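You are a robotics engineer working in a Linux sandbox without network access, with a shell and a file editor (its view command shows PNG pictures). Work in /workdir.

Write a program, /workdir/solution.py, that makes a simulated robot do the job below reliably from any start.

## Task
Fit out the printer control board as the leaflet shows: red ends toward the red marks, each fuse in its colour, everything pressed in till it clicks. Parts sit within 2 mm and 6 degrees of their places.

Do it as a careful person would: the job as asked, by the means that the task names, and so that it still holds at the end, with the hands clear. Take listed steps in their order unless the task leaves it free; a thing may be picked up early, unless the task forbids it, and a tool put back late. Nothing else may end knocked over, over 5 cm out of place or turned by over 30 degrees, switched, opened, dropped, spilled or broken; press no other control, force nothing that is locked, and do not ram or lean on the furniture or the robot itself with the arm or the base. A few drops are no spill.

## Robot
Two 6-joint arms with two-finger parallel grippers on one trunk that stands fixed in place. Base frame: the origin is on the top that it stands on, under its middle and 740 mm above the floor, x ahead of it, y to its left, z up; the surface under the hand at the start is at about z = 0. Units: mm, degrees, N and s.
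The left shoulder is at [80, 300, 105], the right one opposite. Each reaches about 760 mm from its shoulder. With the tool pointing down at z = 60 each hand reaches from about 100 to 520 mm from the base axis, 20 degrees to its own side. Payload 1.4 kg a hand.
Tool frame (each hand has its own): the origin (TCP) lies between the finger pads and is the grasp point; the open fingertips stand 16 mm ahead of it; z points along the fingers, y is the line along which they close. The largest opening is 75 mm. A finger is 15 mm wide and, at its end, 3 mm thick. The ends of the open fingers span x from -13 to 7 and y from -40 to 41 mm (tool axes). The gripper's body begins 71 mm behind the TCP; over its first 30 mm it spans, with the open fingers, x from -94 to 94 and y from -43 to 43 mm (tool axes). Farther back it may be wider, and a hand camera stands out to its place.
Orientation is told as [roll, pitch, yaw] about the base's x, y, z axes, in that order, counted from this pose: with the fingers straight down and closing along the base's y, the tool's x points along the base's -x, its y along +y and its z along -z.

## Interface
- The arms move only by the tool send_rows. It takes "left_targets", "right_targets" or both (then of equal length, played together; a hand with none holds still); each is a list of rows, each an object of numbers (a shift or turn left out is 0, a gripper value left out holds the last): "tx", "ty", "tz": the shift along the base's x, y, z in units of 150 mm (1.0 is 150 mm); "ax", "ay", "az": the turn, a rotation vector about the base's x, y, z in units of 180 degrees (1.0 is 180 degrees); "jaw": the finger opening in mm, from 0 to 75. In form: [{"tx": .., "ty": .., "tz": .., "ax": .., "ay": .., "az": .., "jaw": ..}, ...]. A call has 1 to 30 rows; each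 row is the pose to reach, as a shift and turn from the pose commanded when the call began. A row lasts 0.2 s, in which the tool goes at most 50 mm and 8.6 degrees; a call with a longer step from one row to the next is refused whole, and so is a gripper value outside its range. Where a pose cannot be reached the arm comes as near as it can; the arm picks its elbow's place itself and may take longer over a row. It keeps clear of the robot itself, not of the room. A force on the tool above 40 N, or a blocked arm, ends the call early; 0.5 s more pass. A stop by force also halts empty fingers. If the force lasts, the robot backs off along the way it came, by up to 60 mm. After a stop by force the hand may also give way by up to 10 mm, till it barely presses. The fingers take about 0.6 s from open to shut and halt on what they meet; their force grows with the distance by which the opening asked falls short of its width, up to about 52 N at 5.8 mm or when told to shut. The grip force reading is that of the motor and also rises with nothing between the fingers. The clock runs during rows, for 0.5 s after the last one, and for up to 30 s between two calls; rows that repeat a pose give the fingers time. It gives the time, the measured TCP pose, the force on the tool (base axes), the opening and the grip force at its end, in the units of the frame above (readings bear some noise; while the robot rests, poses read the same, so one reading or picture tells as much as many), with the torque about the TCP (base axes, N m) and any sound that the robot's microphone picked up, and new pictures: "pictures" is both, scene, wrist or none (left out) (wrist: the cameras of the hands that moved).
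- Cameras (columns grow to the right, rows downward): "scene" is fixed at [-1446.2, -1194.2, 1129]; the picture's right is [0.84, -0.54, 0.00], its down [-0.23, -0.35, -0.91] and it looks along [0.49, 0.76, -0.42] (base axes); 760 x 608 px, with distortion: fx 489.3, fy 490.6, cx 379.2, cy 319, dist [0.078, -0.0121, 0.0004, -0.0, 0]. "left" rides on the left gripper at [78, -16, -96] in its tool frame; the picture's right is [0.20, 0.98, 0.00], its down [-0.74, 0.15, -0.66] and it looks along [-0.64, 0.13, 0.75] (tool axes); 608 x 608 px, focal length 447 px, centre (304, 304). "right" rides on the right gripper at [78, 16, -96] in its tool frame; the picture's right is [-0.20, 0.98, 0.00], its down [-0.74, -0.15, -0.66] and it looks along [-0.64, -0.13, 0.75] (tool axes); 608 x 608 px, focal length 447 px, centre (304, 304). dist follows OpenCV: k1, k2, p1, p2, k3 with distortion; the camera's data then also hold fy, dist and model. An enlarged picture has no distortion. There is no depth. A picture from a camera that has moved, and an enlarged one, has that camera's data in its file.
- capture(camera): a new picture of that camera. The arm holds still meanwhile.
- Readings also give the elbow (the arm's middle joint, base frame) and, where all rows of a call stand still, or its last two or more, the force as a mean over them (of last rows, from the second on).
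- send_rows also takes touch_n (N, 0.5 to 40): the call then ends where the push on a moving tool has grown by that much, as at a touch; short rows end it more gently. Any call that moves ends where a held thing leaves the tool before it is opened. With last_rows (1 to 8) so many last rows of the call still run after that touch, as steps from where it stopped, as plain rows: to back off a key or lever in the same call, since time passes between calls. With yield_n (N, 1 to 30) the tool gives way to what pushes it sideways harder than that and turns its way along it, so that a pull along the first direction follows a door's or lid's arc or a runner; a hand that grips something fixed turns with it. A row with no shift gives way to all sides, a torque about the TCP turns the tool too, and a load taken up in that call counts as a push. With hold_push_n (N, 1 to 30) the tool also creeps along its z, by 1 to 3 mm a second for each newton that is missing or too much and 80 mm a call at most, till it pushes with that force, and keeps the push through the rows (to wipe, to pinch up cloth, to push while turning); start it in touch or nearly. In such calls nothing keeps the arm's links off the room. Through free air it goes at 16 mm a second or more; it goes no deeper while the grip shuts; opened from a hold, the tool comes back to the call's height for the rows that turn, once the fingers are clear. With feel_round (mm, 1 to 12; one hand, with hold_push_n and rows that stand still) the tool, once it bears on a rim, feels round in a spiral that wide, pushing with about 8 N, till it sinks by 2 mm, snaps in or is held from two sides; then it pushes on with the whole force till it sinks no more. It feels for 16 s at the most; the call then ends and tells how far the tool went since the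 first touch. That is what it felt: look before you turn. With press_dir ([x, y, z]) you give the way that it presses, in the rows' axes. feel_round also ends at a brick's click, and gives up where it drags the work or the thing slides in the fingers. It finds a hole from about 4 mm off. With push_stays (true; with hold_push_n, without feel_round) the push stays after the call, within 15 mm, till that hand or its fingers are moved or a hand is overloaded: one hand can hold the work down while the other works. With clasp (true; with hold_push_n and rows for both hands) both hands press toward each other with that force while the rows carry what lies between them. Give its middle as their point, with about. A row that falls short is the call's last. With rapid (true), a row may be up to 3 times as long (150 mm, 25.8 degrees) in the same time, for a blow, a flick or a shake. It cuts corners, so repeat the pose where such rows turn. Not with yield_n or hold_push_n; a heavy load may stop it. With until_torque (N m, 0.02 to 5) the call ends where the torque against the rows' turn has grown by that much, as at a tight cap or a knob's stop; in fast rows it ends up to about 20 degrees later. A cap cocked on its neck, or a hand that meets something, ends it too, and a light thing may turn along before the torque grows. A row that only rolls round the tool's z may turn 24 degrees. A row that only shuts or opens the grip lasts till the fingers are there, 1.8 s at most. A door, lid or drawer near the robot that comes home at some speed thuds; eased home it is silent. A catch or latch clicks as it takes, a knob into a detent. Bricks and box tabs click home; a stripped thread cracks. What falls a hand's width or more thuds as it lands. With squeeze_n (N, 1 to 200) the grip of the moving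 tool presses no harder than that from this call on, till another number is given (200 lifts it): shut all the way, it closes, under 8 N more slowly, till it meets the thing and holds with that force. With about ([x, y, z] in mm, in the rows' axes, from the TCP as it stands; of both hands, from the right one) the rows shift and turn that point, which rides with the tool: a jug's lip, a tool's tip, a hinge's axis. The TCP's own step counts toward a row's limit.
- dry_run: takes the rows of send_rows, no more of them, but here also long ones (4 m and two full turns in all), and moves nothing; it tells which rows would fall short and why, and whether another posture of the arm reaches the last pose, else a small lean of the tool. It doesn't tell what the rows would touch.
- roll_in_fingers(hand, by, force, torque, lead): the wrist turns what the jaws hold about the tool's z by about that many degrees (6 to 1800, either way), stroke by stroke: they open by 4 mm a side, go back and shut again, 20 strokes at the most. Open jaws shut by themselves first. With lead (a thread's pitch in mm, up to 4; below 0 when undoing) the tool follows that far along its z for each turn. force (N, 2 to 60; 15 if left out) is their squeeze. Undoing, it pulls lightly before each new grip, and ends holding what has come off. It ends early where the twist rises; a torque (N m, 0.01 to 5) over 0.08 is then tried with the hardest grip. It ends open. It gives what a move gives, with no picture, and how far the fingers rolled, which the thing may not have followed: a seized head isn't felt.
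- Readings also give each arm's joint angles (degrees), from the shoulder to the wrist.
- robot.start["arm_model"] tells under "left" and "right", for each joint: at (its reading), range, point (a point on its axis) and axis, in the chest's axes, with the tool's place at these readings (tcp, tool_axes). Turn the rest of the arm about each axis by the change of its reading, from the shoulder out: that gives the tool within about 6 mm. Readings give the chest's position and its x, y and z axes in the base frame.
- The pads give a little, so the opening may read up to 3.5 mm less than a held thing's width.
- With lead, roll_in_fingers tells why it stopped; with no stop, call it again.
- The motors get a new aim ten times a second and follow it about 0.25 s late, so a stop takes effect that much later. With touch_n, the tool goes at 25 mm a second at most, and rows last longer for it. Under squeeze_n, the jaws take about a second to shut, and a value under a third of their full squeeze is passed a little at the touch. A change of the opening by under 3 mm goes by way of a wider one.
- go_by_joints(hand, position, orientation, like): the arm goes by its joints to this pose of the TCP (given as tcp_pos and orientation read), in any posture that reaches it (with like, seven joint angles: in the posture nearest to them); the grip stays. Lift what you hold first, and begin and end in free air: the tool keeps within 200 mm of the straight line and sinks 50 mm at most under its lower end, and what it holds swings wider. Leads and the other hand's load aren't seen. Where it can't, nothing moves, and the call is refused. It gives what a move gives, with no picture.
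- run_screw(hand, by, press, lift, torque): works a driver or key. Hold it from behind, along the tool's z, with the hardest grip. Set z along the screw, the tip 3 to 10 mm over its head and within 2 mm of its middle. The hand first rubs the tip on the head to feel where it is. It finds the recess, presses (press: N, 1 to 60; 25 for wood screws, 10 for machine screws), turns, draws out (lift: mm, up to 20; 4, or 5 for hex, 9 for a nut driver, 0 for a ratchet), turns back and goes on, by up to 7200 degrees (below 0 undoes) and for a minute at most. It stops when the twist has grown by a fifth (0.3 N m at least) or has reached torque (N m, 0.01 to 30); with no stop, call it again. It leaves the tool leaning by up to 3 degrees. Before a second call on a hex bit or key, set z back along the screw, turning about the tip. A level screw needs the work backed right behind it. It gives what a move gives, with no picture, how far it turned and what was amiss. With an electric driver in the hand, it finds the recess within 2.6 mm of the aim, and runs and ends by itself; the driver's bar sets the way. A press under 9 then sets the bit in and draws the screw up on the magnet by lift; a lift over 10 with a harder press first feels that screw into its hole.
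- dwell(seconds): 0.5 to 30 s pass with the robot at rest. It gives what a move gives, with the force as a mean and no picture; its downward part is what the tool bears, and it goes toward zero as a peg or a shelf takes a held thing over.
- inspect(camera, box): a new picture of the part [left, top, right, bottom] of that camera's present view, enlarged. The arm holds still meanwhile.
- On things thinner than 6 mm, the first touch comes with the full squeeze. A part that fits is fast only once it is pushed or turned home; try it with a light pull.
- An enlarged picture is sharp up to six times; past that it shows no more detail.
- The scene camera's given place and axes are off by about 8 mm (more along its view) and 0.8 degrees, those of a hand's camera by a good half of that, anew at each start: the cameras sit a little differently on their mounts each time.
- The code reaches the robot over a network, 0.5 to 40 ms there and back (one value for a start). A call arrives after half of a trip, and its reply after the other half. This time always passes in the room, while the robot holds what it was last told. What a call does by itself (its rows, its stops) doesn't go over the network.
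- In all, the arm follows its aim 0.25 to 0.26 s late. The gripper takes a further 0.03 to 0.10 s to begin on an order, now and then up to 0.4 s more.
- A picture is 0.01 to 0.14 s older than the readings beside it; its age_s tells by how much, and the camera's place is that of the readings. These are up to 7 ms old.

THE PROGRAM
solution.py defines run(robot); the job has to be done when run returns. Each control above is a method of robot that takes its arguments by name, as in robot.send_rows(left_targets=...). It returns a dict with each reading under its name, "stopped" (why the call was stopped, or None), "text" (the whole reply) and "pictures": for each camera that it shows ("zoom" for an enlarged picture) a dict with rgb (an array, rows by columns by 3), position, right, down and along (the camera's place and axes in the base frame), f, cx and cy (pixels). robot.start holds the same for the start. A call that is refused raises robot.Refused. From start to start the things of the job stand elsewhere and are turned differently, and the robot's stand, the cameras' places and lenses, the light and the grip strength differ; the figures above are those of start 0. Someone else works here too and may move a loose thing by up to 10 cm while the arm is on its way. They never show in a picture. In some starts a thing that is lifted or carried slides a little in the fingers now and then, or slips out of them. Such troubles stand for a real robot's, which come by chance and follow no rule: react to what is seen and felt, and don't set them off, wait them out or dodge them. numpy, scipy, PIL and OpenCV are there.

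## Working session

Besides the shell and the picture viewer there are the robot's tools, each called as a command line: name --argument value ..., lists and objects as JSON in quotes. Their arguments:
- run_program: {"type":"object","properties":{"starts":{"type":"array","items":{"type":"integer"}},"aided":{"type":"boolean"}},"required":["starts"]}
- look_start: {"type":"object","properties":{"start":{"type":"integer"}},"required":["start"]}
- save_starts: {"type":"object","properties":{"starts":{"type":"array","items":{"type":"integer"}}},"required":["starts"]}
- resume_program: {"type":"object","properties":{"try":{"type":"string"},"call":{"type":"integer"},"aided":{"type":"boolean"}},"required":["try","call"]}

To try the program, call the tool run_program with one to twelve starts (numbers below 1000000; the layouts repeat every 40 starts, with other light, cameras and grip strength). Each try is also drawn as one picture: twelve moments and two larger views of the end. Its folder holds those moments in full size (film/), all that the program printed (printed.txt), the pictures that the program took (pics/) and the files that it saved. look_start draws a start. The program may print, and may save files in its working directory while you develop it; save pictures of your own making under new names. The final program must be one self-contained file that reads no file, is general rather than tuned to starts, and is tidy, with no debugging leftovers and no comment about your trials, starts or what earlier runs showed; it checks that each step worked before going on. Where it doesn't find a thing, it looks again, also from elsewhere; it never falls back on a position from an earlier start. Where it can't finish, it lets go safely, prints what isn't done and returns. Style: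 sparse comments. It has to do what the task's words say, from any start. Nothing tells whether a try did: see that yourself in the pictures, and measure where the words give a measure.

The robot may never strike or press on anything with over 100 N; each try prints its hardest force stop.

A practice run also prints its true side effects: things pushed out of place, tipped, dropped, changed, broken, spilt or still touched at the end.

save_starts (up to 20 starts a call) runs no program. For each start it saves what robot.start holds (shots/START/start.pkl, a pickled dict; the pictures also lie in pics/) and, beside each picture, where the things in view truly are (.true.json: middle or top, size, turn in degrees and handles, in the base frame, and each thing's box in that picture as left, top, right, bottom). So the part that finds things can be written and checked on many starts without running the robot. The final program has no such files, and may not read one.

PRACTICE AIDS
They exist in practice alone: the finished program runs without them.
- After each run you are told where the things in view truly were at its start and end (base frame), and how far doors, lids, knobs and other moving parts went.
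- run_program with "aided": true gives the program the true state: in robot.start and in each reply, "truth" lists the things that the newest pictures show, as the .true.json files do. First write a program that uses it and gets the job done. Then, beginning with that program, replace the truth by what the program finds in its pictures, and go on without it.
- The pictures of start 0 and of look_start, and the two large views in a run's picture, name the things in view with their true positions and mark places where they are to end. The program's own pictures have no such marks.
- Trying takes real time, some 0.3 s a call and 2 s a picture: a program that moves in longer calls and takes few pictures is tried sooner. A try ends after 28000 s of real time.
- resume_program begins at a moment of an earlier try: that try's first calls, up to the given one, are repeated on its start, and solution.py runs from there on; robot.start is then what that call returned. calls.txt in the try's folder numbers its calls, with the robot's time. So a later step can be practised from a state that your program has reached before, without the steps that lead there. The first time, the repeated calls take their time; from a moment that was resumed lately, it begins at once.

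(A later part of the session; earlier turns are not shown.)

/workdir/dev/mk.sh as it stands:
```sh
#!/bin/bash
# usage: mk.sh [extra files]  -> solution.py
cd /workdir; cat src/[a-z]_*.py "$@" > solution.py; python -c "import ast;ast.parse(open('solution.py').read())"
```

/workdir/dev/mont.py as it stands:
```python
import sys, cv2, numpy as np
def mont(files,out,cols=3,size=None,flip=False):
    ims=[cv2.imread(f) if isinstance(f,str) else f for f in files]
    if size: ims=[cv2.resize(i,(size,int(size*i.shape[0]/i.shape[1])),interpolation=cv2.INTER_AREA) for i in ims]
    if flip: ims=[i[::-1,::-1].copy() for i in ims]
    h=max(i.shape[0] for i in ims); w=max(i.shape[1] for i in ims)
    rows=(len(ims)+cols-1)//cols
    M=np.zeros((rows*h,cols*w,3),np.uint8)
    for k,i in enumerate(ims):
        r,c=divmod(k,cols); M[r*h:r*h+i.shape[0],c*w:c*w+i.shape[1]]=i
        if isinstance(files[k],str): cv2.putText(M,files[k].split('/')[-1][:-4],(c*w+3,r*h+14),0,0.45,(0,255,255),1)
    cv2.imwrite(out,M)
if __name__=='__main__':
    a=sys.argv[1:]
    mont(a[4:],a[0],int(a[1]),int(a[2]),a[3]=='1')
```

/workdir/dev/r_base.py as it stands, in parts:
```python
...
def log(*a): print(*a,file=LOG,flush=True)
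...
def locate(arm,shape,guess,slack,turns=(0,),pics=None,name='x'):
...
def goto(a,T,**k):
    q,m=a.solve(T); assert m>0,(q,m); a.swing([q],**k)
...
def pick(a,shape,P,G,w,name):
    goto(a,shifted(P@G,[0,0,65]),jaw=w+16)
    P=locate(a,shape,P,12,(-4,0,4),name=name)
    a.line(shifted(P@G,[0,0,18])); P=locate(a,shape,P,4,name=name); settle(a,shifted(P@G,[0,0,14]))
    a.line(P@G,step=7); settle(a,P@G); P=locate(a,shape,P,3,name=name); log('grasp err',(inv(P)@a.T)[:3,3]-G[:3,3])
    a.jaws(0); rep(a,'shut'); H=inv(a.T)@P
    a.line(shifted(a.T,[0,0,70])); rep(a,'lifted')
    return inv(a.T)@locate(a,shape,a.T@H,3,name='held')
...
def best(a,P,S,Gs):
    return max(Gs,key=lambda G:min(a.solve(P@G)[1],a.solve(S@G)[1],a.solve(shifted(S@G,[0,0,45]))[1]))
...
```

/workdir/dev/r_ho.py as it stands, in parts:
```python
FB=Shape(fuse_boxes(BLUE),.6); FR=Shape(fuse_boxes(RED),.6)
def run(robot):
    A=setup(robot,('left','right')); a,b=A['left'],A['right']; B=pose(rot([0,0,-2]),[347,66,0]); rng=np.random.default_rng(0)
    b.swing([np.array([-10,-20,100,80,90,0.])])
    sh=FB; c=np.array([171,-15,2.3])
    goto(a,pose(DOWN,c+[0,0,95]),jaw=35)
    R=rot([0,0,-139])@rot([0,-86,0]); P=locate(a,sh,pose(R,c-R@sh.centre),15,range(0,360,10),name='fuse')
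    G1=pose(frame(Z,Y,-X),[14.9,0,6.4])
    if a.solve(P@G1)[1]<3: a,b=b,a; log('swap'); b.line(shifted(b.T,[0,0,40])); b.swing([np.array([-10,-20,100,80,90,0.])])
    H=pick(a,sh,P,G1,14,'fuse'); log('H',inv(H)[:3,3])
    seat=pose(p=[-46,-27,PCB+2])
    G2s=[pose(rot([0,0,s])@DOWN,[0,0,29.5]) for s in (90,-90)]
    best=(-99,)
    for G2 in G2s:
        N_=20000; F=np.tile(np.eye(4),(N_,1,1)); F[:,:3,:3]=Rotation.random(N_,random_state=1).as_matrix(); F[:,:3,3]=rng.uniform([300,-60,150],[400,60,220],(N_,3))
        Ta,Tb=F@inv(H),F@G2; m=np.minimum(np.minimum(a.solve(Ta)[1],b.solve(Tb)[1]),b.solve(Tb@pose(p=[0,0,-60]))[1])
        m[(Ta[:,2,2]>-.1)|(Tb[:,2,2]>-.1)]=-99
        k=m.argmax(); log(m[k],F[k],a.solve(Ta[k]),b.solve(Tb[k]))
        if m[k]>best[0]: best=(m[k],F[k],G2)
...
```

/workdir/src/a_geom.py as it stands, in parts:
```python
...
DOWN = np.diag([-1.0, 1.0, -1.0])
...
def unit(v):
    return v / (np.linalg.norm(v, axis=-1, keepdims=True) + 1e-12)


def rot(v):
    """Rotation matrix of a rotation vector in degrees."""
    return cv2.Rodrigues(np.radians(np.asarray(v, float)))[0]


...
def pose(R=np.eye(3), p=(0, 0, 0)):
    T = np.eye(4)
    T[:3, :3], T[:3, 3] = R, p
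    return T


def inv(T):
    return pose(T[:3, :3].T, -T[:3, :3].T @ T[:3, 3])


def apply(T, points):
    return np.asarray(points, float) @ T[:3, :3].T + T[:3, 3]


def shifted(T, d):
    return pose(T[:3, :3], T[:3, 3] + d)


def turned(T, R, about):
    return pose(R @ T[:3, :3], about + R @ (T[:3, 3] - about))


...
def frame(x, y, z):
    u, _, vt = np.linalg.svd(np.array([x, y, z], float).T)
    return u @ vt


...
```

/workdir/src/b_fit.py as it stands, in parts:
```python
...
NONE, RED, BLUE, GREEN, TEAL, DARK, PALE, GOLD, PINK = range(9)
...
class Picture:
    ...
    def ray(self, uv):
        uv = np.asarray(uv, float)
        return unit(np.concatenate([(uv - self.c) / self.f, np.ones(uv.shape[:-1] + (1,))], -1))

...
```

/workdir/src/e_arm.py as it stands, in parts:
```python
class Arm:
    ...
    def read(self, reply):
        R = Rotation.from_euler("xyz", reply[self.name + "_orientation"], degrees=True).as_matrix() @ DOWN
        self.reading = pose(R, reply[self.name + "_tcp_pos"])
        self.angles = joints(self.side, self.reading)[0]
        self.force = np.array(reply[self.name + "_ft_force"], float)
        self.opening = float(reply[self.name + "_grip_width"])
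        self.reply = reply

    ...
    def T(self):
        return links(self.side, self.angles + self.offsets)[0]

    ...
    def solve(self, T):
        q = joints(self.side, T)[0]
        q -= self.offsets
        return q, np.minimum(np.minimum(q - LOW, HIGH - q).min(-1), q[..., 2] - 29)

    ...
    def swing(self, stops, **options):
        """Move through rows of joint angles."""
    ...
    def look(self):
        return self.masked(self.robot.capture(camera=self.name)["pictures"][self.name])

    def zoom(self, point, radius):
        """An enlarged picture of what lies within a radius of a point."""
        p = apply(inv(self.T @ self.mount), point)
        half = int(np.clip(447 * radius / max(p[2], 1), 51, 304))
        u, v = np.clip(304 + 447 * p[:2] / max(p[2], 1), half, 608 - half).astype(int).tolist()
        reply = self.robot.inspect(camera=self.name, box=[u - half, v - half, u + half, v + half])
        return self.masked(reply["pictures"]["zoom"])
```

run_program --starts '[0]'

```text
start 0: the program ran to its end; ended at 121 s after 140 calls; force stops 0; side effects: none; picture: runs/019_start0/film.png
truly, at the start (base frame, mm): control board middle [347.0, 66.0, 25.0], turned -2.0 degrees; stepper driver middle [407.0, 178.0, 11.0], turned -31.0 degrees; stepper driver middle [461.0, 245.0, 17.0], turned 98.0 degrees; stepper driver middle [401.0, 357.0, 17.0], turned 124.0 degrees; terminal block middle [272.0, -81.0, 12.0], turned 158.0 degrees; fan bridge middle [418.0, -288.0, 25.0], turned -127.0 degrees; driver tray middle [368.0, 338.0, 7.0], turned -91.0 degrees; fuse tray middle [346.0, -257.0, 7.0], turned -85.0 degrees; control board leaflet middle [616.0, 105.0, 133.0], turned -95.0 degrees; label feeder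 middle [319.0, -660.0, 38.0], turned -90.0 degrees; shipping label middle [286.0, -660.0, 75.0], turned -90.0 degrees; cable clip packet middle [148.0, -625.0, 13.0], turned -86.0 degrees
truly, at the end (base frame, mm): control board middle [347.0, 66.0, 25.0], turned -2.0 degrees; red fuse middle [394.0, -65.0, 2.0], turned -139.0 degrees; terminal block middle [272.0, -81.0, 12.0], turned 158.0 degrees; fan bridge middle [418.0, -288.0, 25.0], turned -127.0 degrees; fuse tray middle [346.0, -257.0, 7.0], turned -85.0 degrees; driver tray middle [368.0, 338.0, 7.0], turned -91.0 degrees; control board leaflet middle [616.0, 105.0, 133.0], turned -95.0 degrees; shipping label middle [286.0, -660.0, 75.0], turned -90.0 degrees; cable clip packet middle [148.0, -625.0, 13.0], turned -86.0 degrees; label feeder middle [319.0, -660.0, 38.0], turned -90.0 degrees; printed pulley middle [48.0, -630.0, 13.0], turned -90.0 degrees; printed house middle [148.0, -720.0, 20.0], turned -96.0 degrees
```

```bash
cd /workdir; grep -v "^board" $(ls -d runs/* | tail -1)/log.txt | cut -c1-250 | sed 's/ hand): the force on the tool changed by as much as was asked//' | head -70
```

```text
left 296 [  78.52  -17.85 -101.45]
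right 293 [ 75.24  17.43 -95.73]
fuse share 0.85 found 0.61 [163.6   -9.02   2.03] [106.22 -22.86 115.26] sd [0.93 0.31 0.23 0.35 1.28 1.23]
swap
fuse share 0.81 found 0.83 [160.36  -9.04   3.15] [105.58 -28.65 119.12] sd [0.68 0.04 0.33 0.3  0.78 0.92]
fuse share -0.51 found 0.00 [165.79  -8.02   1.63] [103.29 -29.95 120.68] sd [1000. 1000. 1000. 1000. 1000. 1000.]
  settle 3 [-0.28  0.09  0.15] 0.24874735245748422
  settle 3 [ 0.03  0.86 -0.9 ] 0.5049992441407901
fuse share -0.52 found 0.00 [166.   -11.92  -0.09] [102.37 -27.77 121.03] sd [1000. 1000. 1000. 1000. 1000. 1000.]
grasp err [ 2.6  -2.3  -0.95]
shut t 33.8 [163.9  -24.09  17.6 ] F [-7.3 -0.2 23.4] w 0.0 37.8 None | 
lifted t 34.9 [166.76 -10.48  79.82] F [-0.5 -1.3 -1.1] w 0.0 37.7 None | 
held share -0.52 found 0.00 [164.22   0.5   63.49] [106.31 -28.29 122.48] sd [1000. 1000. 1000. 1000. 1000. 1000.]
H [16.01  7.59  8.93]
43.582784226576734 [[ -0.11   0.51  -0.85 336.94]
 [ -0.8    0.47   0.38 -29.22]
 [  0.59   0.72   0.36 194.76]
 [  0.     0.     0.     1.  ]] (array([ 22.4 ,  -1.84, 109.38,  35.15,  45.72,  74.42]), np.float64(43.582784226576734)) (array([ 60.22, -14.  , 125.03,   4.98, 123.45,  52.11]), np.float64(49.968857451835234))
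23.34845429469557 [[  0.22   0.61  -0.76 327.  ]
 [ -0.81   0.54   0.21  -6.04]
 [  0.54   0.57   0.62 155.26]
 [  0.     0.     0.     1.  ]] (array([23.61, 16.52, 99.13, 48.56, 33.59, 66.67]), np.float64(31.592043951751243)) (array([ 72.1 ,   0.12, 116.56,  29.58, 130.95, -94.65]), np.float64(23.34845429469557))
near t 44.9 [261.05   3.55 225.61] F [-0.3 -2.9  2.4] w 22.1 0.1 None | 
air share -0.53 found 0.18 [339.44 -22.54 200.72] [ 19.67 -73.7  -60.41] sd [ 89.33 430.29 898.76 578.96  23.55  59.37]
20 t 46.2 [296.15  -5.53 215.88] F [-1.8  0.1  0.6] w 22.1 0.0 None | 
air share -0.53 found 0.28 [337.66 -27.42 202.07] [ 19.24 -80.81 -64.15] sd [1.2  2.29 4.45 4.69 2.63 1.79]
8 t 47.5 [305.04 -11.08 210.37] F [ 0.6 -2.9  1.5] w 22.1 0.0 None | 
air share -0.53 found 0.07 [337.34 -32.36 199.8 ] [ 20.95 -73.56 -65.32] sd [  4.49  93.2  169.27  14.42  14.18  28.56]
  settle 3 [ 0.56 -0.64  1.26] 0.2820964517849074
0 t 51.9 [311.54 -22.05 209.4 ] F [-1.4  0.9  0. ] w 22.1 0.0 None | 
  settle 0 [-0.12  0.24 -0.29] 0.18286242077577375
air share -0.53 found 0.05 [337.51 -32.89 206.15] [ 26.35 -80.57 -60.66] sd [117.65 297.06 752.63 896.9  331.56  94.97]
[-2.59 -0.31 28.21]
shut t 53.4 [311.02 -23.73 209.91] F [-1.5  3.  -1.3] w 0.2 40.0 None | 
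back t 55.5 [327.09 -75.53 241.26] F [-0.8  0.8 -1.1] w 31.6 0.1 None | 
held share -0.51 found 0.00 [337.12 -29.22 208.92] [ 26.89 -80.67 -59.76] sd [999.98 391.15 920.71 999.78 999.98 999.9 ]
[ 0.24 -4.48 26.31] [-9.4   1.56 -0.2 ]
held share 0.96 found 0.09 [294.63  40.88  54.95] [  0.92   0.46 177.73] sd [ 16.96  99.77 334.62 889.04 247.87 116.04]
   part in seat [ 4.75 -1.03 11.39] [ 0.56 -0.26 -0.15] H [-8.22 -4.15 26.8 ]
  settle 3 [ 0.54 -1.41 -0.58] 0.295887292658318
held share 0.90 found 0.12 [296.32  42.41  51.48] [ -1.85  -4.08 178.71] sd [118.09 414.69 901.6  970.42 107.29 232.05]
   part in seat [ 4.16 -1.44  7.49] [-2.4   1.52  0.7 ] H [-7.19 -3.58 28.17]
  settle 3 [-0.43  0.76 -0.23] 0.22621341107477583
  settle 3 [-0.02  0.45 -0.42] 0.10497845471121084
OFFSET (3, 0, 0, 0)
held share 0.67 found 0.48 [299.03  36.73  41.17] [   8.02    5.36 -173.91] sd [ 1.04  3.04 23.06 49.04  7.44  5.36]
   part in seat [ 0.67  3.9  -2.58] [-3.25  5.48  7.87] H [-12.45  -1.84  39.28]
down t 77.3 [301.55  44.68  68.19] F [-2.7  3.4 -0.2] w 0.2 40.0 stopped in row 5 (left; the commanded pose now lies on the row's line, as far along as the tool got | stopped in row 5 (left
held share 0.89 found 0.60 [299.25  38.34  25.21] [ -3.48   5.22 177.78] sd [  7.72  56.03 166.05  22.51   1.41   1.22]
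   part in seat [  0.98   2.93 -18.04] [ 3.67  2.67 -0.25] H [-12.48  -2.09  41.62]
up10 t 78.8 [301.46  44.57  76.58] F [-0.3  0.1 -1.9] w 0.2 39.7 None | 
  settle 3 [ 0.43 -0.75  0.84] 0.3464672354586478
OFFSET (2, 0, 0, 0)
held share 0.68 found 0.14 [296.45  30.12  48.96] [  2.15 -15.55 178.65] sd [189.37 995.28 999.96 995.09  98.71 986.71]
   part in seat [ 2.81 10.92  5.04] [-9.58 -1.17  1.35] H [-24.35  -3.35  41.24]
down t 84.8 [302.26  44.32  73.43] F [ 4.  -5.4  0. ] w 0.2 39.8 None | 
held share 0.95 found 0.57 [297.28  34.89  23.84] [  1.27 -12.39 178.09] sd [ 0.91  8.76 16.6   8.53  1.35  0.85]
   part in seat [  1.77   5.59 -20.9 ] [-7.68 -0.63  0.66] H [-19.73  -2.33  46.67]
up10 t 86.4 [302.47  44.81  84.22] F [ 3.3 -4.8  0.2] w 0.2 40.3 None | 
  settle 3 [0.11 0.17 0.  ] 0.2665664616871348
OFFSET (0, 3, 0, 0)
held share 0.33 found 0.32 [297.84  36.59  43.82] [   1.07  -10.04 -178.59] sd [  1.17  22.08  22.38 162.11   6.27   3.39]
   part in seat [1.52 3.75 0.44] [6.72 1.24 3.05] H [-21.21  -3.25  55.99]
down t 92.9 [303.71  54.06  81.65] F [-0.4 -1.   0.7] w 0.2 39.9 None | 
held share 0.85 found 0.25 [297.57  34.67  23.24] [  3.51  17.01 175.82] sd [ 46.05 161.   604.12  59.22   5.91   1.75]
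   part in seat [  2.1    6.09 -19.8 ] [11.37 -1.7  -1.46] H [-24.3   -3.03  56.8 ]
up10 t 94.7 [302.72  54.37  91.13] F [-0.3  0.6 -1.7] w 0.2 40.0 None | 
  settle 3 [ 1.78 -4.2   9.44] 4.350677705481552
OFFSET (0, 2, 0, 0)
held share 0.76 found 0.31 [300.51  35.48  45.06] [  -4.22   13.76 -176.45] sd [ 16.92  73.04 163.16 220.49  30.09  29.3 ]
```

```bash
cd /workdir/runs/019_start0; ls o0* | head -12; python ../../dev/mont.py /tmp/m.png 4 400 0 o001* o002* o003* o004* film/*0[3-6]*.png; grep -n "" calls.txt | sed -n 10,32p | cut -c1-170
```

```text
o001_fuse.png
o002_fuse.png
o003_fuse.png
o004_fuse.png
o005_held.png
o006_air.png
o007_air.png
o008_air.png
o009_air.png
o010_held.png
o011_board.png
o012_held.png
10:10 9.7 s capture
11:11 11.8 s send_rows
12:12 14.9 s send_rows
13:13 15.0 s inspect
14:14 16.2 s send_rows
15:15 18.9 s send_rows
16:16 24.1 s send_rows
17:17 24.1 s inspect
18:18 25.4 s send_rows
19:19 25.4 s inspect
20:20 26.4 s send_rows
21:21 27.1 s send_rows
22:22 27.8 s send_rows
23:23 28.6 s send_rows
24:24 29.7 s send_rows
25:25 30.4 s send_rows
26:26 31.2 s send_rows
27:27 31.9 s send_rows
28:28 32.6 s send_rows
29:29 32.6 s inspect
30:30 33.8 s send_rows
31:31 34.9 s send_rows
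32:32 34.9 s inspect
```

View /tmp/m.png

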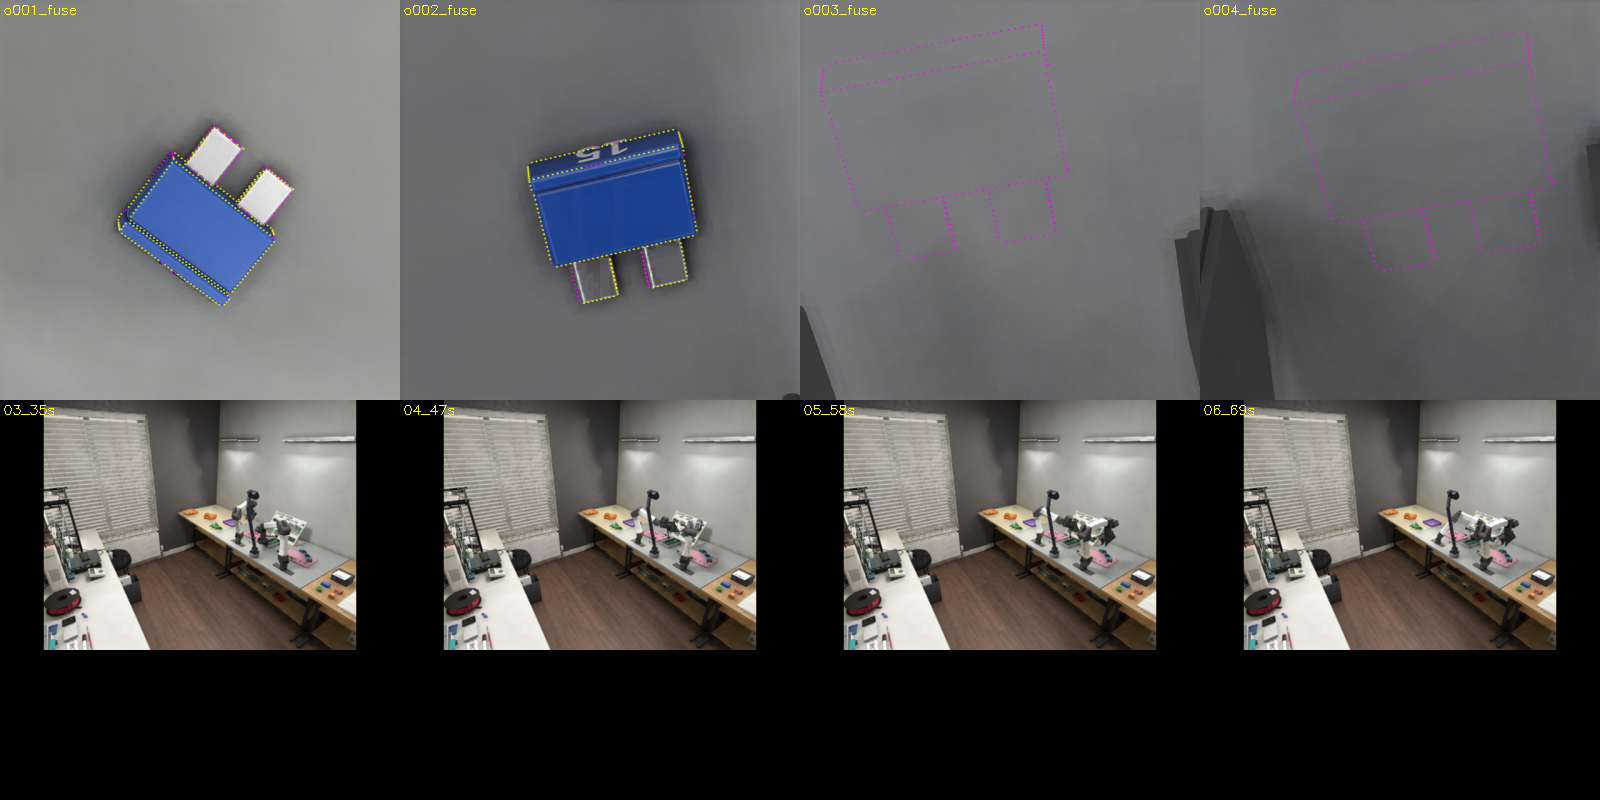

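```bash
cd /workdir; python - <<'E'
s=open('dev/r_ho.py').read()
a=s.index("    sh=FB;"); b=s.index("    H=pick(")
s=s[:a]+"""    sh=FR; c=np.array([394,-65,2.3]); G1=pose(frame(Z,Y,-X),[14.9,0,6.4]); a,b=b,a; b.swing([np.array([-10,-20,100,80,90,0.])])
    for i in range(3):
        goto(a,pose(DOWN,c+[0,0,120]),jaw=35); w=a.look(); cam=a.T@a.mount
        n,lab,st,ce=cv2.connectedComponentsWithStats((w.maps[...,RED]>.5).astype(np.uint8)); best=[]
        for k in range(1,n):
            d=cam[:3,:3]@w.ray(ce[k]); p=cam[:3,3]+d*(3-cam[2,3])/d[2]
            if st[k,4]>250 and abs(apply(inv(B),p)[1])>60: best.append(p)
        c=min(best,key=lambda p:np.linalg.norm(p-c)); log('c',c); goto(a,pose(DOWN,c+[0,0,80]))
        R=rot([0,0,-139])@rot([0,-86,0]); P=locate(a,sh,pose(R,c-R@sh.centre),15,range(0,360,10),name='fuse')
        if a.solve(P@G1)[1]<3:
            G1=pose(frame(-Z,-Y,-X),[14.9,0,14]); log('reverse grasp')
        goto(a,shifted(P@G1,[0,0,30])); z=a.zoom(apply(P,sh.centre),14)
        if z.maps[...,RED].mean()>.1: break
"""+s[b:]
s=s.replace("seat=pose(p=[-46","seat=pose(p=[-78")
open('dev/r_ho.py','w').write(s)
E
dev/mk.sh dev/r_base.py dev/r_ho.py
```

```text
(no output)
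```

run_program --starts '[0]'

```text
start 0: the program crashed; ended at 14 s after 12 calls; force stops 0; side effects: none; picture: runs/020_start0/film.png
truly, at the start (base frame, mm): control board middle [347.0, 66.0, 25.0], turned -2.0 degrees; stepper driver middle [407.0, 178.0, 11.0], turned -31.0 degrees; stepper driver middle [461.0, 245.0, 17.0], turned 98.0 degrees; stepper driver middle [401.0, 357.0, 17.0], turned 124.0 degrees; terminal block middle [272.0, -81.0, 12.0], turned 158.0 degrees; fan bridge middle [418.0, -288.0, 25.0], turned -127.0 degrees; driver tray middle [368.0, 338.0, 7.0], turned -91.0 degrees; fuse tray middle [346.0, -257.0, 7.0], turned -85.0 degrees; control board leaflet middle [616.0, 105.0, 133.0], turned -95.0 degrees; label feeder middle [319.0, -660.0, 38.0], turned -90.0 degrees; shipping label middle [286.0, -660.0, 75.0], turned -90.0 degrees; cable clip packet middle [148.0, -625.0, 13.0], turned -86.0 degrees
truly, at the end (base frame, mm): control board middle [347.0, 66.0, 25.0], turned -2.0 degrees; stepper driver middle [401.0, 357.0, 17.0], turned 124.0 degrees; terminal block middle [272.0, -81.0, 12.0], turned 158.0 degrees; fan bridge middle [418.0, -288.0, 25.0], turned -127.0 degrees; fuse tray middle [346.0, -257.0, 7.0], turned -85.0 degrees; driver tray middle [368.0, 338.0, 7.0], turned -91.0 degrees; shipping label middle [286.0, -660.0, 75.0], turned -90.0 degrees; cable clip packet middle [148.0, -625.0, 13.0], turned -86.0 degrees; label feeder middle [319.0, -660.0, 38.0], turned -90.0 degrees; printed pulley middle [48.0, -630.0, 13.0], turned -90.0 degrees; control board leaflet middle [616.0, 105.0, 133.0], turned -95.0 degrees; printed house middle [148.0, -720.0, 20.0], turned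 -96.0 degrees
Traceback (most recent call last):
  File "solution.py", line 675, in run
    goto(a,pose(DOWN,c+[0,0,120]),jaw=35); w=a.look(); cam=a.T@a.mount
    ~~~~^^^^^^^^^^^^^^^^^^^^^^^^^^^^^^^^^
  File "solution.py", line 629, in goto
    q,m=a.solve(T); assert m>0,(q,m); a.swing([q],**k)
                           ^^^
AssertionError: (array([32.85, 43.14, 45.21, 90.1 , 90.68, 32.02]), np.float64(-2.1020180137745683))
```

```bash
cd /workdir; grep -v "^board" $(ls -d runs/* | tail -1)/log.txt | sed 's/stopped in row.*as was asked; the commanded[^|]*|//;s/ hand): the force.*tool got//' | cut -c1-170  | head -90
```

```text
left 296 [  78.52  -17.85 -101.47]
right 293 [ 75.24  17.43 -95.73]
```

```bash
cd /workdir; python - <<'E'
s=open('dev/r_base.py').read()
s=s.replace("    q,m=a.solve(T); assert m>0","""    ax=np.cross(unit(T[:3,3]-[60,300*a.side,0]),Z)
    for t in range(0,40,2):
        q,m=a.solve(turned(T,rot(ax*t),T[:3,3]))
        if m>2: break
    assert m>0""")
open('dev/r_base.py','w').write(s)
E
dev/mk.sh dev/r_base.py dev/r_ho.py
```

```text
(no output)
```

run_program --starts '[0]'

```text
start 0: the program ran to its end; ended at 113 s after 144 calls; force stops 0; side effects: none; picture: runs/021_start0/film.png
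truly, at the start (base frame, mm): control board middle [347.0, 66.0, 25.0], turned -2.0 degrees; stepper driver middle [407.0, 178.0, 11.0], turned -31.0 degrees; stepper driver middle [461.0, 245.0, 17.0], turned 98.0 degrees; stepper driver middle [401.0, 357.0, 17.0], turned 124.0 degrees; terminal block middle [272.0, -81.0, 12.0], turned 158.0 degrees; fan bridge middle [418.0, -288.0, 25.0], turned -127.0 degrees; driver tray middle [368.0, 338.0, 7.0], turned -91.0 degrees; fuse tray middle [346.0, -257.0, 7.0], turned -85.0 degrees; control board leaflet middle [616.0, 105.0, 133.0], turned -95.0 degrees; label feeder middle [319.0, -660.0, 38.0], turned -90.0 degrees; shipping label middle [286.0, -660.0, 75.0], turned -90.0 degrees; cable clip packet middle [148.0, -625.0, 13.0], turned -86.0 degrees
truly, at the end (base frame, mm): control board middle [392.0, 37.0, 25.0], turned -2.0 degrees; red fuse middle [333.0, -61.0, 2.0], turned 63.0 degrees; blue fuse middle [171.0, -15.0, 2.0], turned -26.0 degrees; terminal block middle [272.0, -81.0, 12.0], turned 158.0 degrees; fan bridge middle [418.0, -288.0, 25.0], turned -127.0 degrees; fuse tray middle [346.0, -257.0, 7.0], turned -85.0 degrees; control board leaflet middle [616.0, 105.0, 133.0], turned -95.0 degrees; driver tray middle [368.0, 338.0, 7.0], turned -91.0 degrees; shipping label middle [286.0, -660.0, 75.0], turned -90.0 degrees; cable clip packet middle [148.0, -625.0, 13.0], turned -86.0 degrees; label feeder middle [319.0, -660.0, 38.0], turned -90.0 degrees; printed pulley middle [48.0, -630.0, 13.0], turned -90.0 degrees
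```

```bash
cd /workdir; grep -v "^board" $(ls -d runs/* | tail -1)/log.txt | sed 's/stopped in row.*as was asked; the commanded[^|]*|//;s/ hand): the force.*tool got//' | cut -c1-170  | head -90
```

```text
left 296 [  78.52  -17.85 -101.47]
right 293 [ 75.24  17.43 -95.73]
c [390.13 -70.96   3.  ]
fuse share 0.82 found 0.43 [381.19 -79.42   2.37] [-116.27  -44.79  -96.59] sd [1.27 0.37 0.65 0.8  1.32 1.52]
reverse grasp
fuse share 0.89 found 0.34 [378.77 -78.47   1.8 ] [ -84.42  -28.14 -112.52] sd [1.37 0.32 0.19 0.51 4.7  3.13]
fuse share 0.68 found 0.45 [380.22 -78.18   0.51] [ -96.6   -35.86 -110.98] sd [0.76 0.05 0.58 0.84 1.02 1.26]
  settle 3 [1.25 0.95 1.78] 0.3233149622753683
  settle 3 [ 0.39  0.19 -0.02] 0.12951983095008276
fuse share 0.76 found 0.34 [380.1  -77.62  -1.14] [ -95.1   -35.36 -109.87] sd [1.6  0.35 1.01 1.58 1.98 2.37]
grasp err [ 1.57  0.35 -0.25]
shut t 30.2 [388.04 -70.53  16.84] F [-3.7 -2.3 -0.2] w 18.2 52.2 None | 
lifted t 31.3 [387.72 -71.21  85.38] F [-0.9 -1.2 -1.9] w 18.2 52.1 None | 
held share 0.72 found 0.34 [381.18 -77.07  64.6 ] [ -92.31  -34.07 -115.95] sd [3.63 0.44 1.92 5.11 4.5  9.3 ]
H [18.46  0.16 12.96]
56.618320573119014 [[ -0.46   0.72  -0.52 398.82]
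 [ -0.72   0.04   0.69  18.28]
 [  0.52   0.69   0.5  204.57]
 [  0.     0.     0.     1.  ]] (array([ 48.27,  -1.81, 102.92,  22.99,  85.99, -61.38]), np.float64(56.618320573119014)) (array([ 27.85,  -5.55, 108.1 ,  20.54,  68.23, 
19.465834463467345 [[  0.1    0.37  -0.92 302.52]
 [ -0.89   0.45   0.08  31.3 ]
 [  0.45   0.81   0.38 166.87]
 [  0.     0.     0.     1.  ]] (array([ 43.41, -13.54, 125.32,  17.95,  49.64, -98.53]), np.float64(19.465834463467345)) (array([ 80.11,  -2.18, 129.22,  21.94, 153.04, 
near t 37.7 [353.79  79.84 247.31] F [-1.6 -0.1  0.2] w 22.2 0.0 None | 
air share 0.17 found 0.13 [392.33  16.24 199.32] [  -4.77  -55.81 -100.4 ] sd [0.18 1.71 2.3  3.19 0.93 0.9 ]
20 t 39.3 [372.84  47.61 231.03] F [-5.   2.2 -2. ] w 22.2 0.1 None | 
air share 0.09 found 0.23 [386.12  14.   201.45] [  -8.01  -58.76 -103.92] sd [0.95 2.46 4.81 1.91 1.69 0.99]
8 t 40.3 [374.25  42.04 224.73] F [-0.4  2.7  4.1] w 22.1 0.0 None | 
air share 0.02 found 0.09 [392.7    8.18 197.47] [  -1.67  -50.59 -111.03] sd [0.52 2.59 4.01 4.29 2.19 2.64]
  settle 3 [ 1.26 -0.81  1.85] 0.6180941700332165
0 t 44.7 [383.35  25.95 218.74] F [-4.4  6.9  2.3] w 22.1 0.0 None | 
  settle 3 [-1.06 -0.3   0.46] 0.41811135736844773
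air share -0.37 found 0.00 [389.93   5.29 196.47] [  -3.61  -50.93 -112.32] sd [ 220.4  1000.    989.6  1000.    986.17  999.79]
[-3.37  1.89 30.66]
shut t 49.2 [382.4   22.98 222.55] F [-3.4  7.1 -0.3] w 0.2 40.3 None | 
back t 51.2 [357.15 -21.13 247.06] F [-0.2  0.3 -1.5] w 32.1 0.0 None | 
held share -0.40 found 0.02 [391.18   5.59 198.53] [  -2.02  -51.   -113.06] sd [1000.    476.27  883.57  996.23 1000.   1000.  ]
[ 0.7   1.84 30.87] [ 0.61 -0.21  1.44]
held share -0.40 found 0.02 [268.55  35.37  55.33] [  0.95   1.27 177.4 ] sd [ 353.64  952.99 1000.    999.33  993.6   990.37]
   part in seat [ 9.86 -6.04 20.85] [ 4.12 -9.44 -4.93] H [ 0.13 -0.18 29.8 ]
  settle 3 [-0.26  0.07 -0.37] 0.09661471844868831
held share -0.40 found 0.23 [278.06  28.53  45.32] [  17.8     5.   -177.18] sd [293.   966.78 999.93 965.97 258.6  989.74]
   part in seat [ 3.25 -1.14  8.51] [-4.99 -0.73  0.36] H [-1.55  0.18 28.71]
  settle 3 [-0.25 -0.1  -0.03] 0.07165945622620763
  settle 3 [-0.45 -0.18 -0.34] 0.1511235079861281
OFFSET (3, 0, 0, 0)
held share -0.39 found 0.31 [280.91  26.47  47.71] [  35.8    -0.48 -176.05] sd [ 15.3  140.25 999.99 816.86  46.39  61.61]
   part in seat [-3.23 -4.11 -2.76] [-5.11 24.65  2.85] H [-2.81  2.49 27.17]
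down t 71.9 [274.76  27.52  55.65] F [-0.5  0.4  1.6] w 0.2 40.0 None | 
held share -0.37 found 0.00 [280.81  20.93  31.22] [  35.8    -1.06 -176.19] sd [1000.    534.59  846.41  998.92 1000.    999.99]
   part in seat [ -0.36  -7.78 -11.55] [ 0.2  23.07  2.34] H [-5.95  1.39 25.29]
up10 t 73.3 [274.17  28.63  64.2 ] F [-0.1  0.1 -1.3] w 0.2 39.9 None | 
  settle 3 [-0.16  0.35 -0.05] 0.07824362343161378
OFFSET (2, 0, 0, 0)
held share 0.73 found 0.00 [278.55  12.98  51.28] [  0.04  -0.04 177.94] sd [1000. 1000. 1000. 1000. 1000. 1000.]
   part in seat [-1.03  0.42  6.17] [0.04 0.69 0.38] H [-5.91  1.59 25.28]
down t 79.2 [282.02  18.7   56.66] F [-1.8  3.2  0.2] w 0.2 40.5 None | 
held share 0.00 found 0.00 [278.47  11.12  32.67] [ -0.06   0.98 178.09] sd [1000. 1000. 1000. 1000. 1000. 1000.]
   part in seat [ -1.34   1.8  -11.76] [0.73 0.71 0.45] H [-7.4   1.91 24.23]
up10 t 80.6 [281.62  19.4   65.04] F [ 0.3 -0.2 -2.7] w 0.2 41.0 None | 
  settle 3 [ 0.35 -0.09  0.71] 0.08318431082988029
OFFSET (0, 3, 0, 0)
held share 0.81 found 0.00 [276.39  11.54  51.29] [  1.29  -1.27 177.53] sd [1000. 1000. 1000. 1000. 1000. 1000.]
   part in seat [1.57 2.11 6.5 ] [-0.64 -0.28 -0.23] H [-5.91  1.59 25.28]
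down t 86.5 [281.04  17.07  59.09] F [-0.1 -0.1  1.1] w 0.2 40.1 None | 
held share 0.10 found 0.00 [276.57  10.92  34.37] [  1.17  -0.85 177.63] sd [1000. 1000. 1000. 1000. 1000. 1000.]
   part in seat [  1.46   2.82 -10.11] [-0.39 -0.23 -0.22] H [-6.28  1.46 25.05]
up10 t 87.8 [281.15  17.76  67.98] F [-0.4  0.3 -2.1] w 0.2 40.3 None | 
  settle 3 [ 0.84 -0.6   0.8 ] 0.2566242043262173
OFFSET (0, 2, 0, 0)
held share 0.79 found 0.00 [277.39  12.7   51.89] [  0.98  -0.81 177.73] sd [1000. 1000. 1000. 1000. 1000. 1000.]
   part in seat [0.76 0.95 7.15] [-0.38 -0.14  0.02] H [-5.91  1.59 25.28]
down t 93.9 [281.33  19.09  58.26] F [ 1.2 -2.1  1.3] w 0.2 40.4 None | 
held share 0.20 found 0.00 [276.98  13.22  33.3 ] [  0.98  -0.81 177.73] sd [1000. 1000. 1000. 1000. 1000. 1000.]
   part in seat [  1.18   0.47 -11.41] [-0.37 -0.07 -0.03] H [-5.91  1.6  25.28]
up10 t 95.4 [280.14  19.9   66.74] F [-1.4  1.5 -2.2] w 0.2 40.0 None | 
  settle 3 [ 0.07 -0.12 -0.18] 0.09062277272345107
OFFSET (1.2, 0, 0, 0)
held share 0.81 found 0.00 [278.13  13.82  53.28] [  0.48  -0.27 178.06] sd [1000. 1000. 1000. 1000. 1000. 1000.]
   part in seat [0.69 0.17 8.29] [-0.05  0.34  0.23] H [-5.85  2.64 25.16]
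down t 100.7 [281.11  20.42  59.92] F [ 0.7 -1.1  0.6] w 0.2 40.0 None | 
held share 0.85 found 0.00 [277.05  14.28  34.97] [  0.57   0.24 177.97] sd [1000. 1000. 1000. 1000. 1000. 1000.]
   part in seat [ 1.31 -0.33 -9.6 ] [0.21 0.27 0.11] H [-5.86  1.8  25.28]
up10 t 102.0 [281.72  19.1   70.03] F [-1.6  3.5 -1.5] w 0.2 39.9 None | 
  settle 3 [-0.2   0.74 -1.23] 0.2211602333421442
OFFSET (0, 0, 0, 0)
held share 0.74 found 0.00 [278.58  13.    54.35] [  0.97   0.27 177.82] sd [1000. 1000. 1000. 1000. 1000. 1000.]
   part in seat [-0.72  0.71  9.83] [0.4  0.02 0.11] H [-5.91  1.6  25.28]
down t 107.7 [283.43  18.47  61.67] F [ 0.7 -0.9  1.4] w 0.2 40.0 None | 
held share 0.12 found 0.00 [278.95  12.13  36.92] [  1.04   0.27 177.8 ] sd [1000. 1000. 1000. 1000. 1000. 1000.]
```

```bash
cd /workdir/runs/021_start0; ls pics/*.png | head -24 | tr '\n' ' '; python ../../dev/mont.py /tmp/m.png 4 420 0 o001* o002* o003* o005* o006* o007* o008* $(ls pics/*_left.png pics/*_right.png | grep -v 000 | sed -n 6,9p) o011*
```

```text
pics/000_left.png pics/000_right.png pics/000_scene.png pics/003_left.png pics/005_left.png pics/009_right.png pics/011_right.png pics/016_right.png pics/019_zoom.png pics/021_zoom.png pics/023_zoom.png pics/025_zoom.png pics/037_zoom.png pics/040_zoom.png pics/045_right.png pics/046_zoom.png pics/048_zoom.png pics/050_zoom.png pics/062_zoom.png pics/063_right.png pics/064_left.png pics/065_scene.png pics/069_zoom.png pics/073_left.png 
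```

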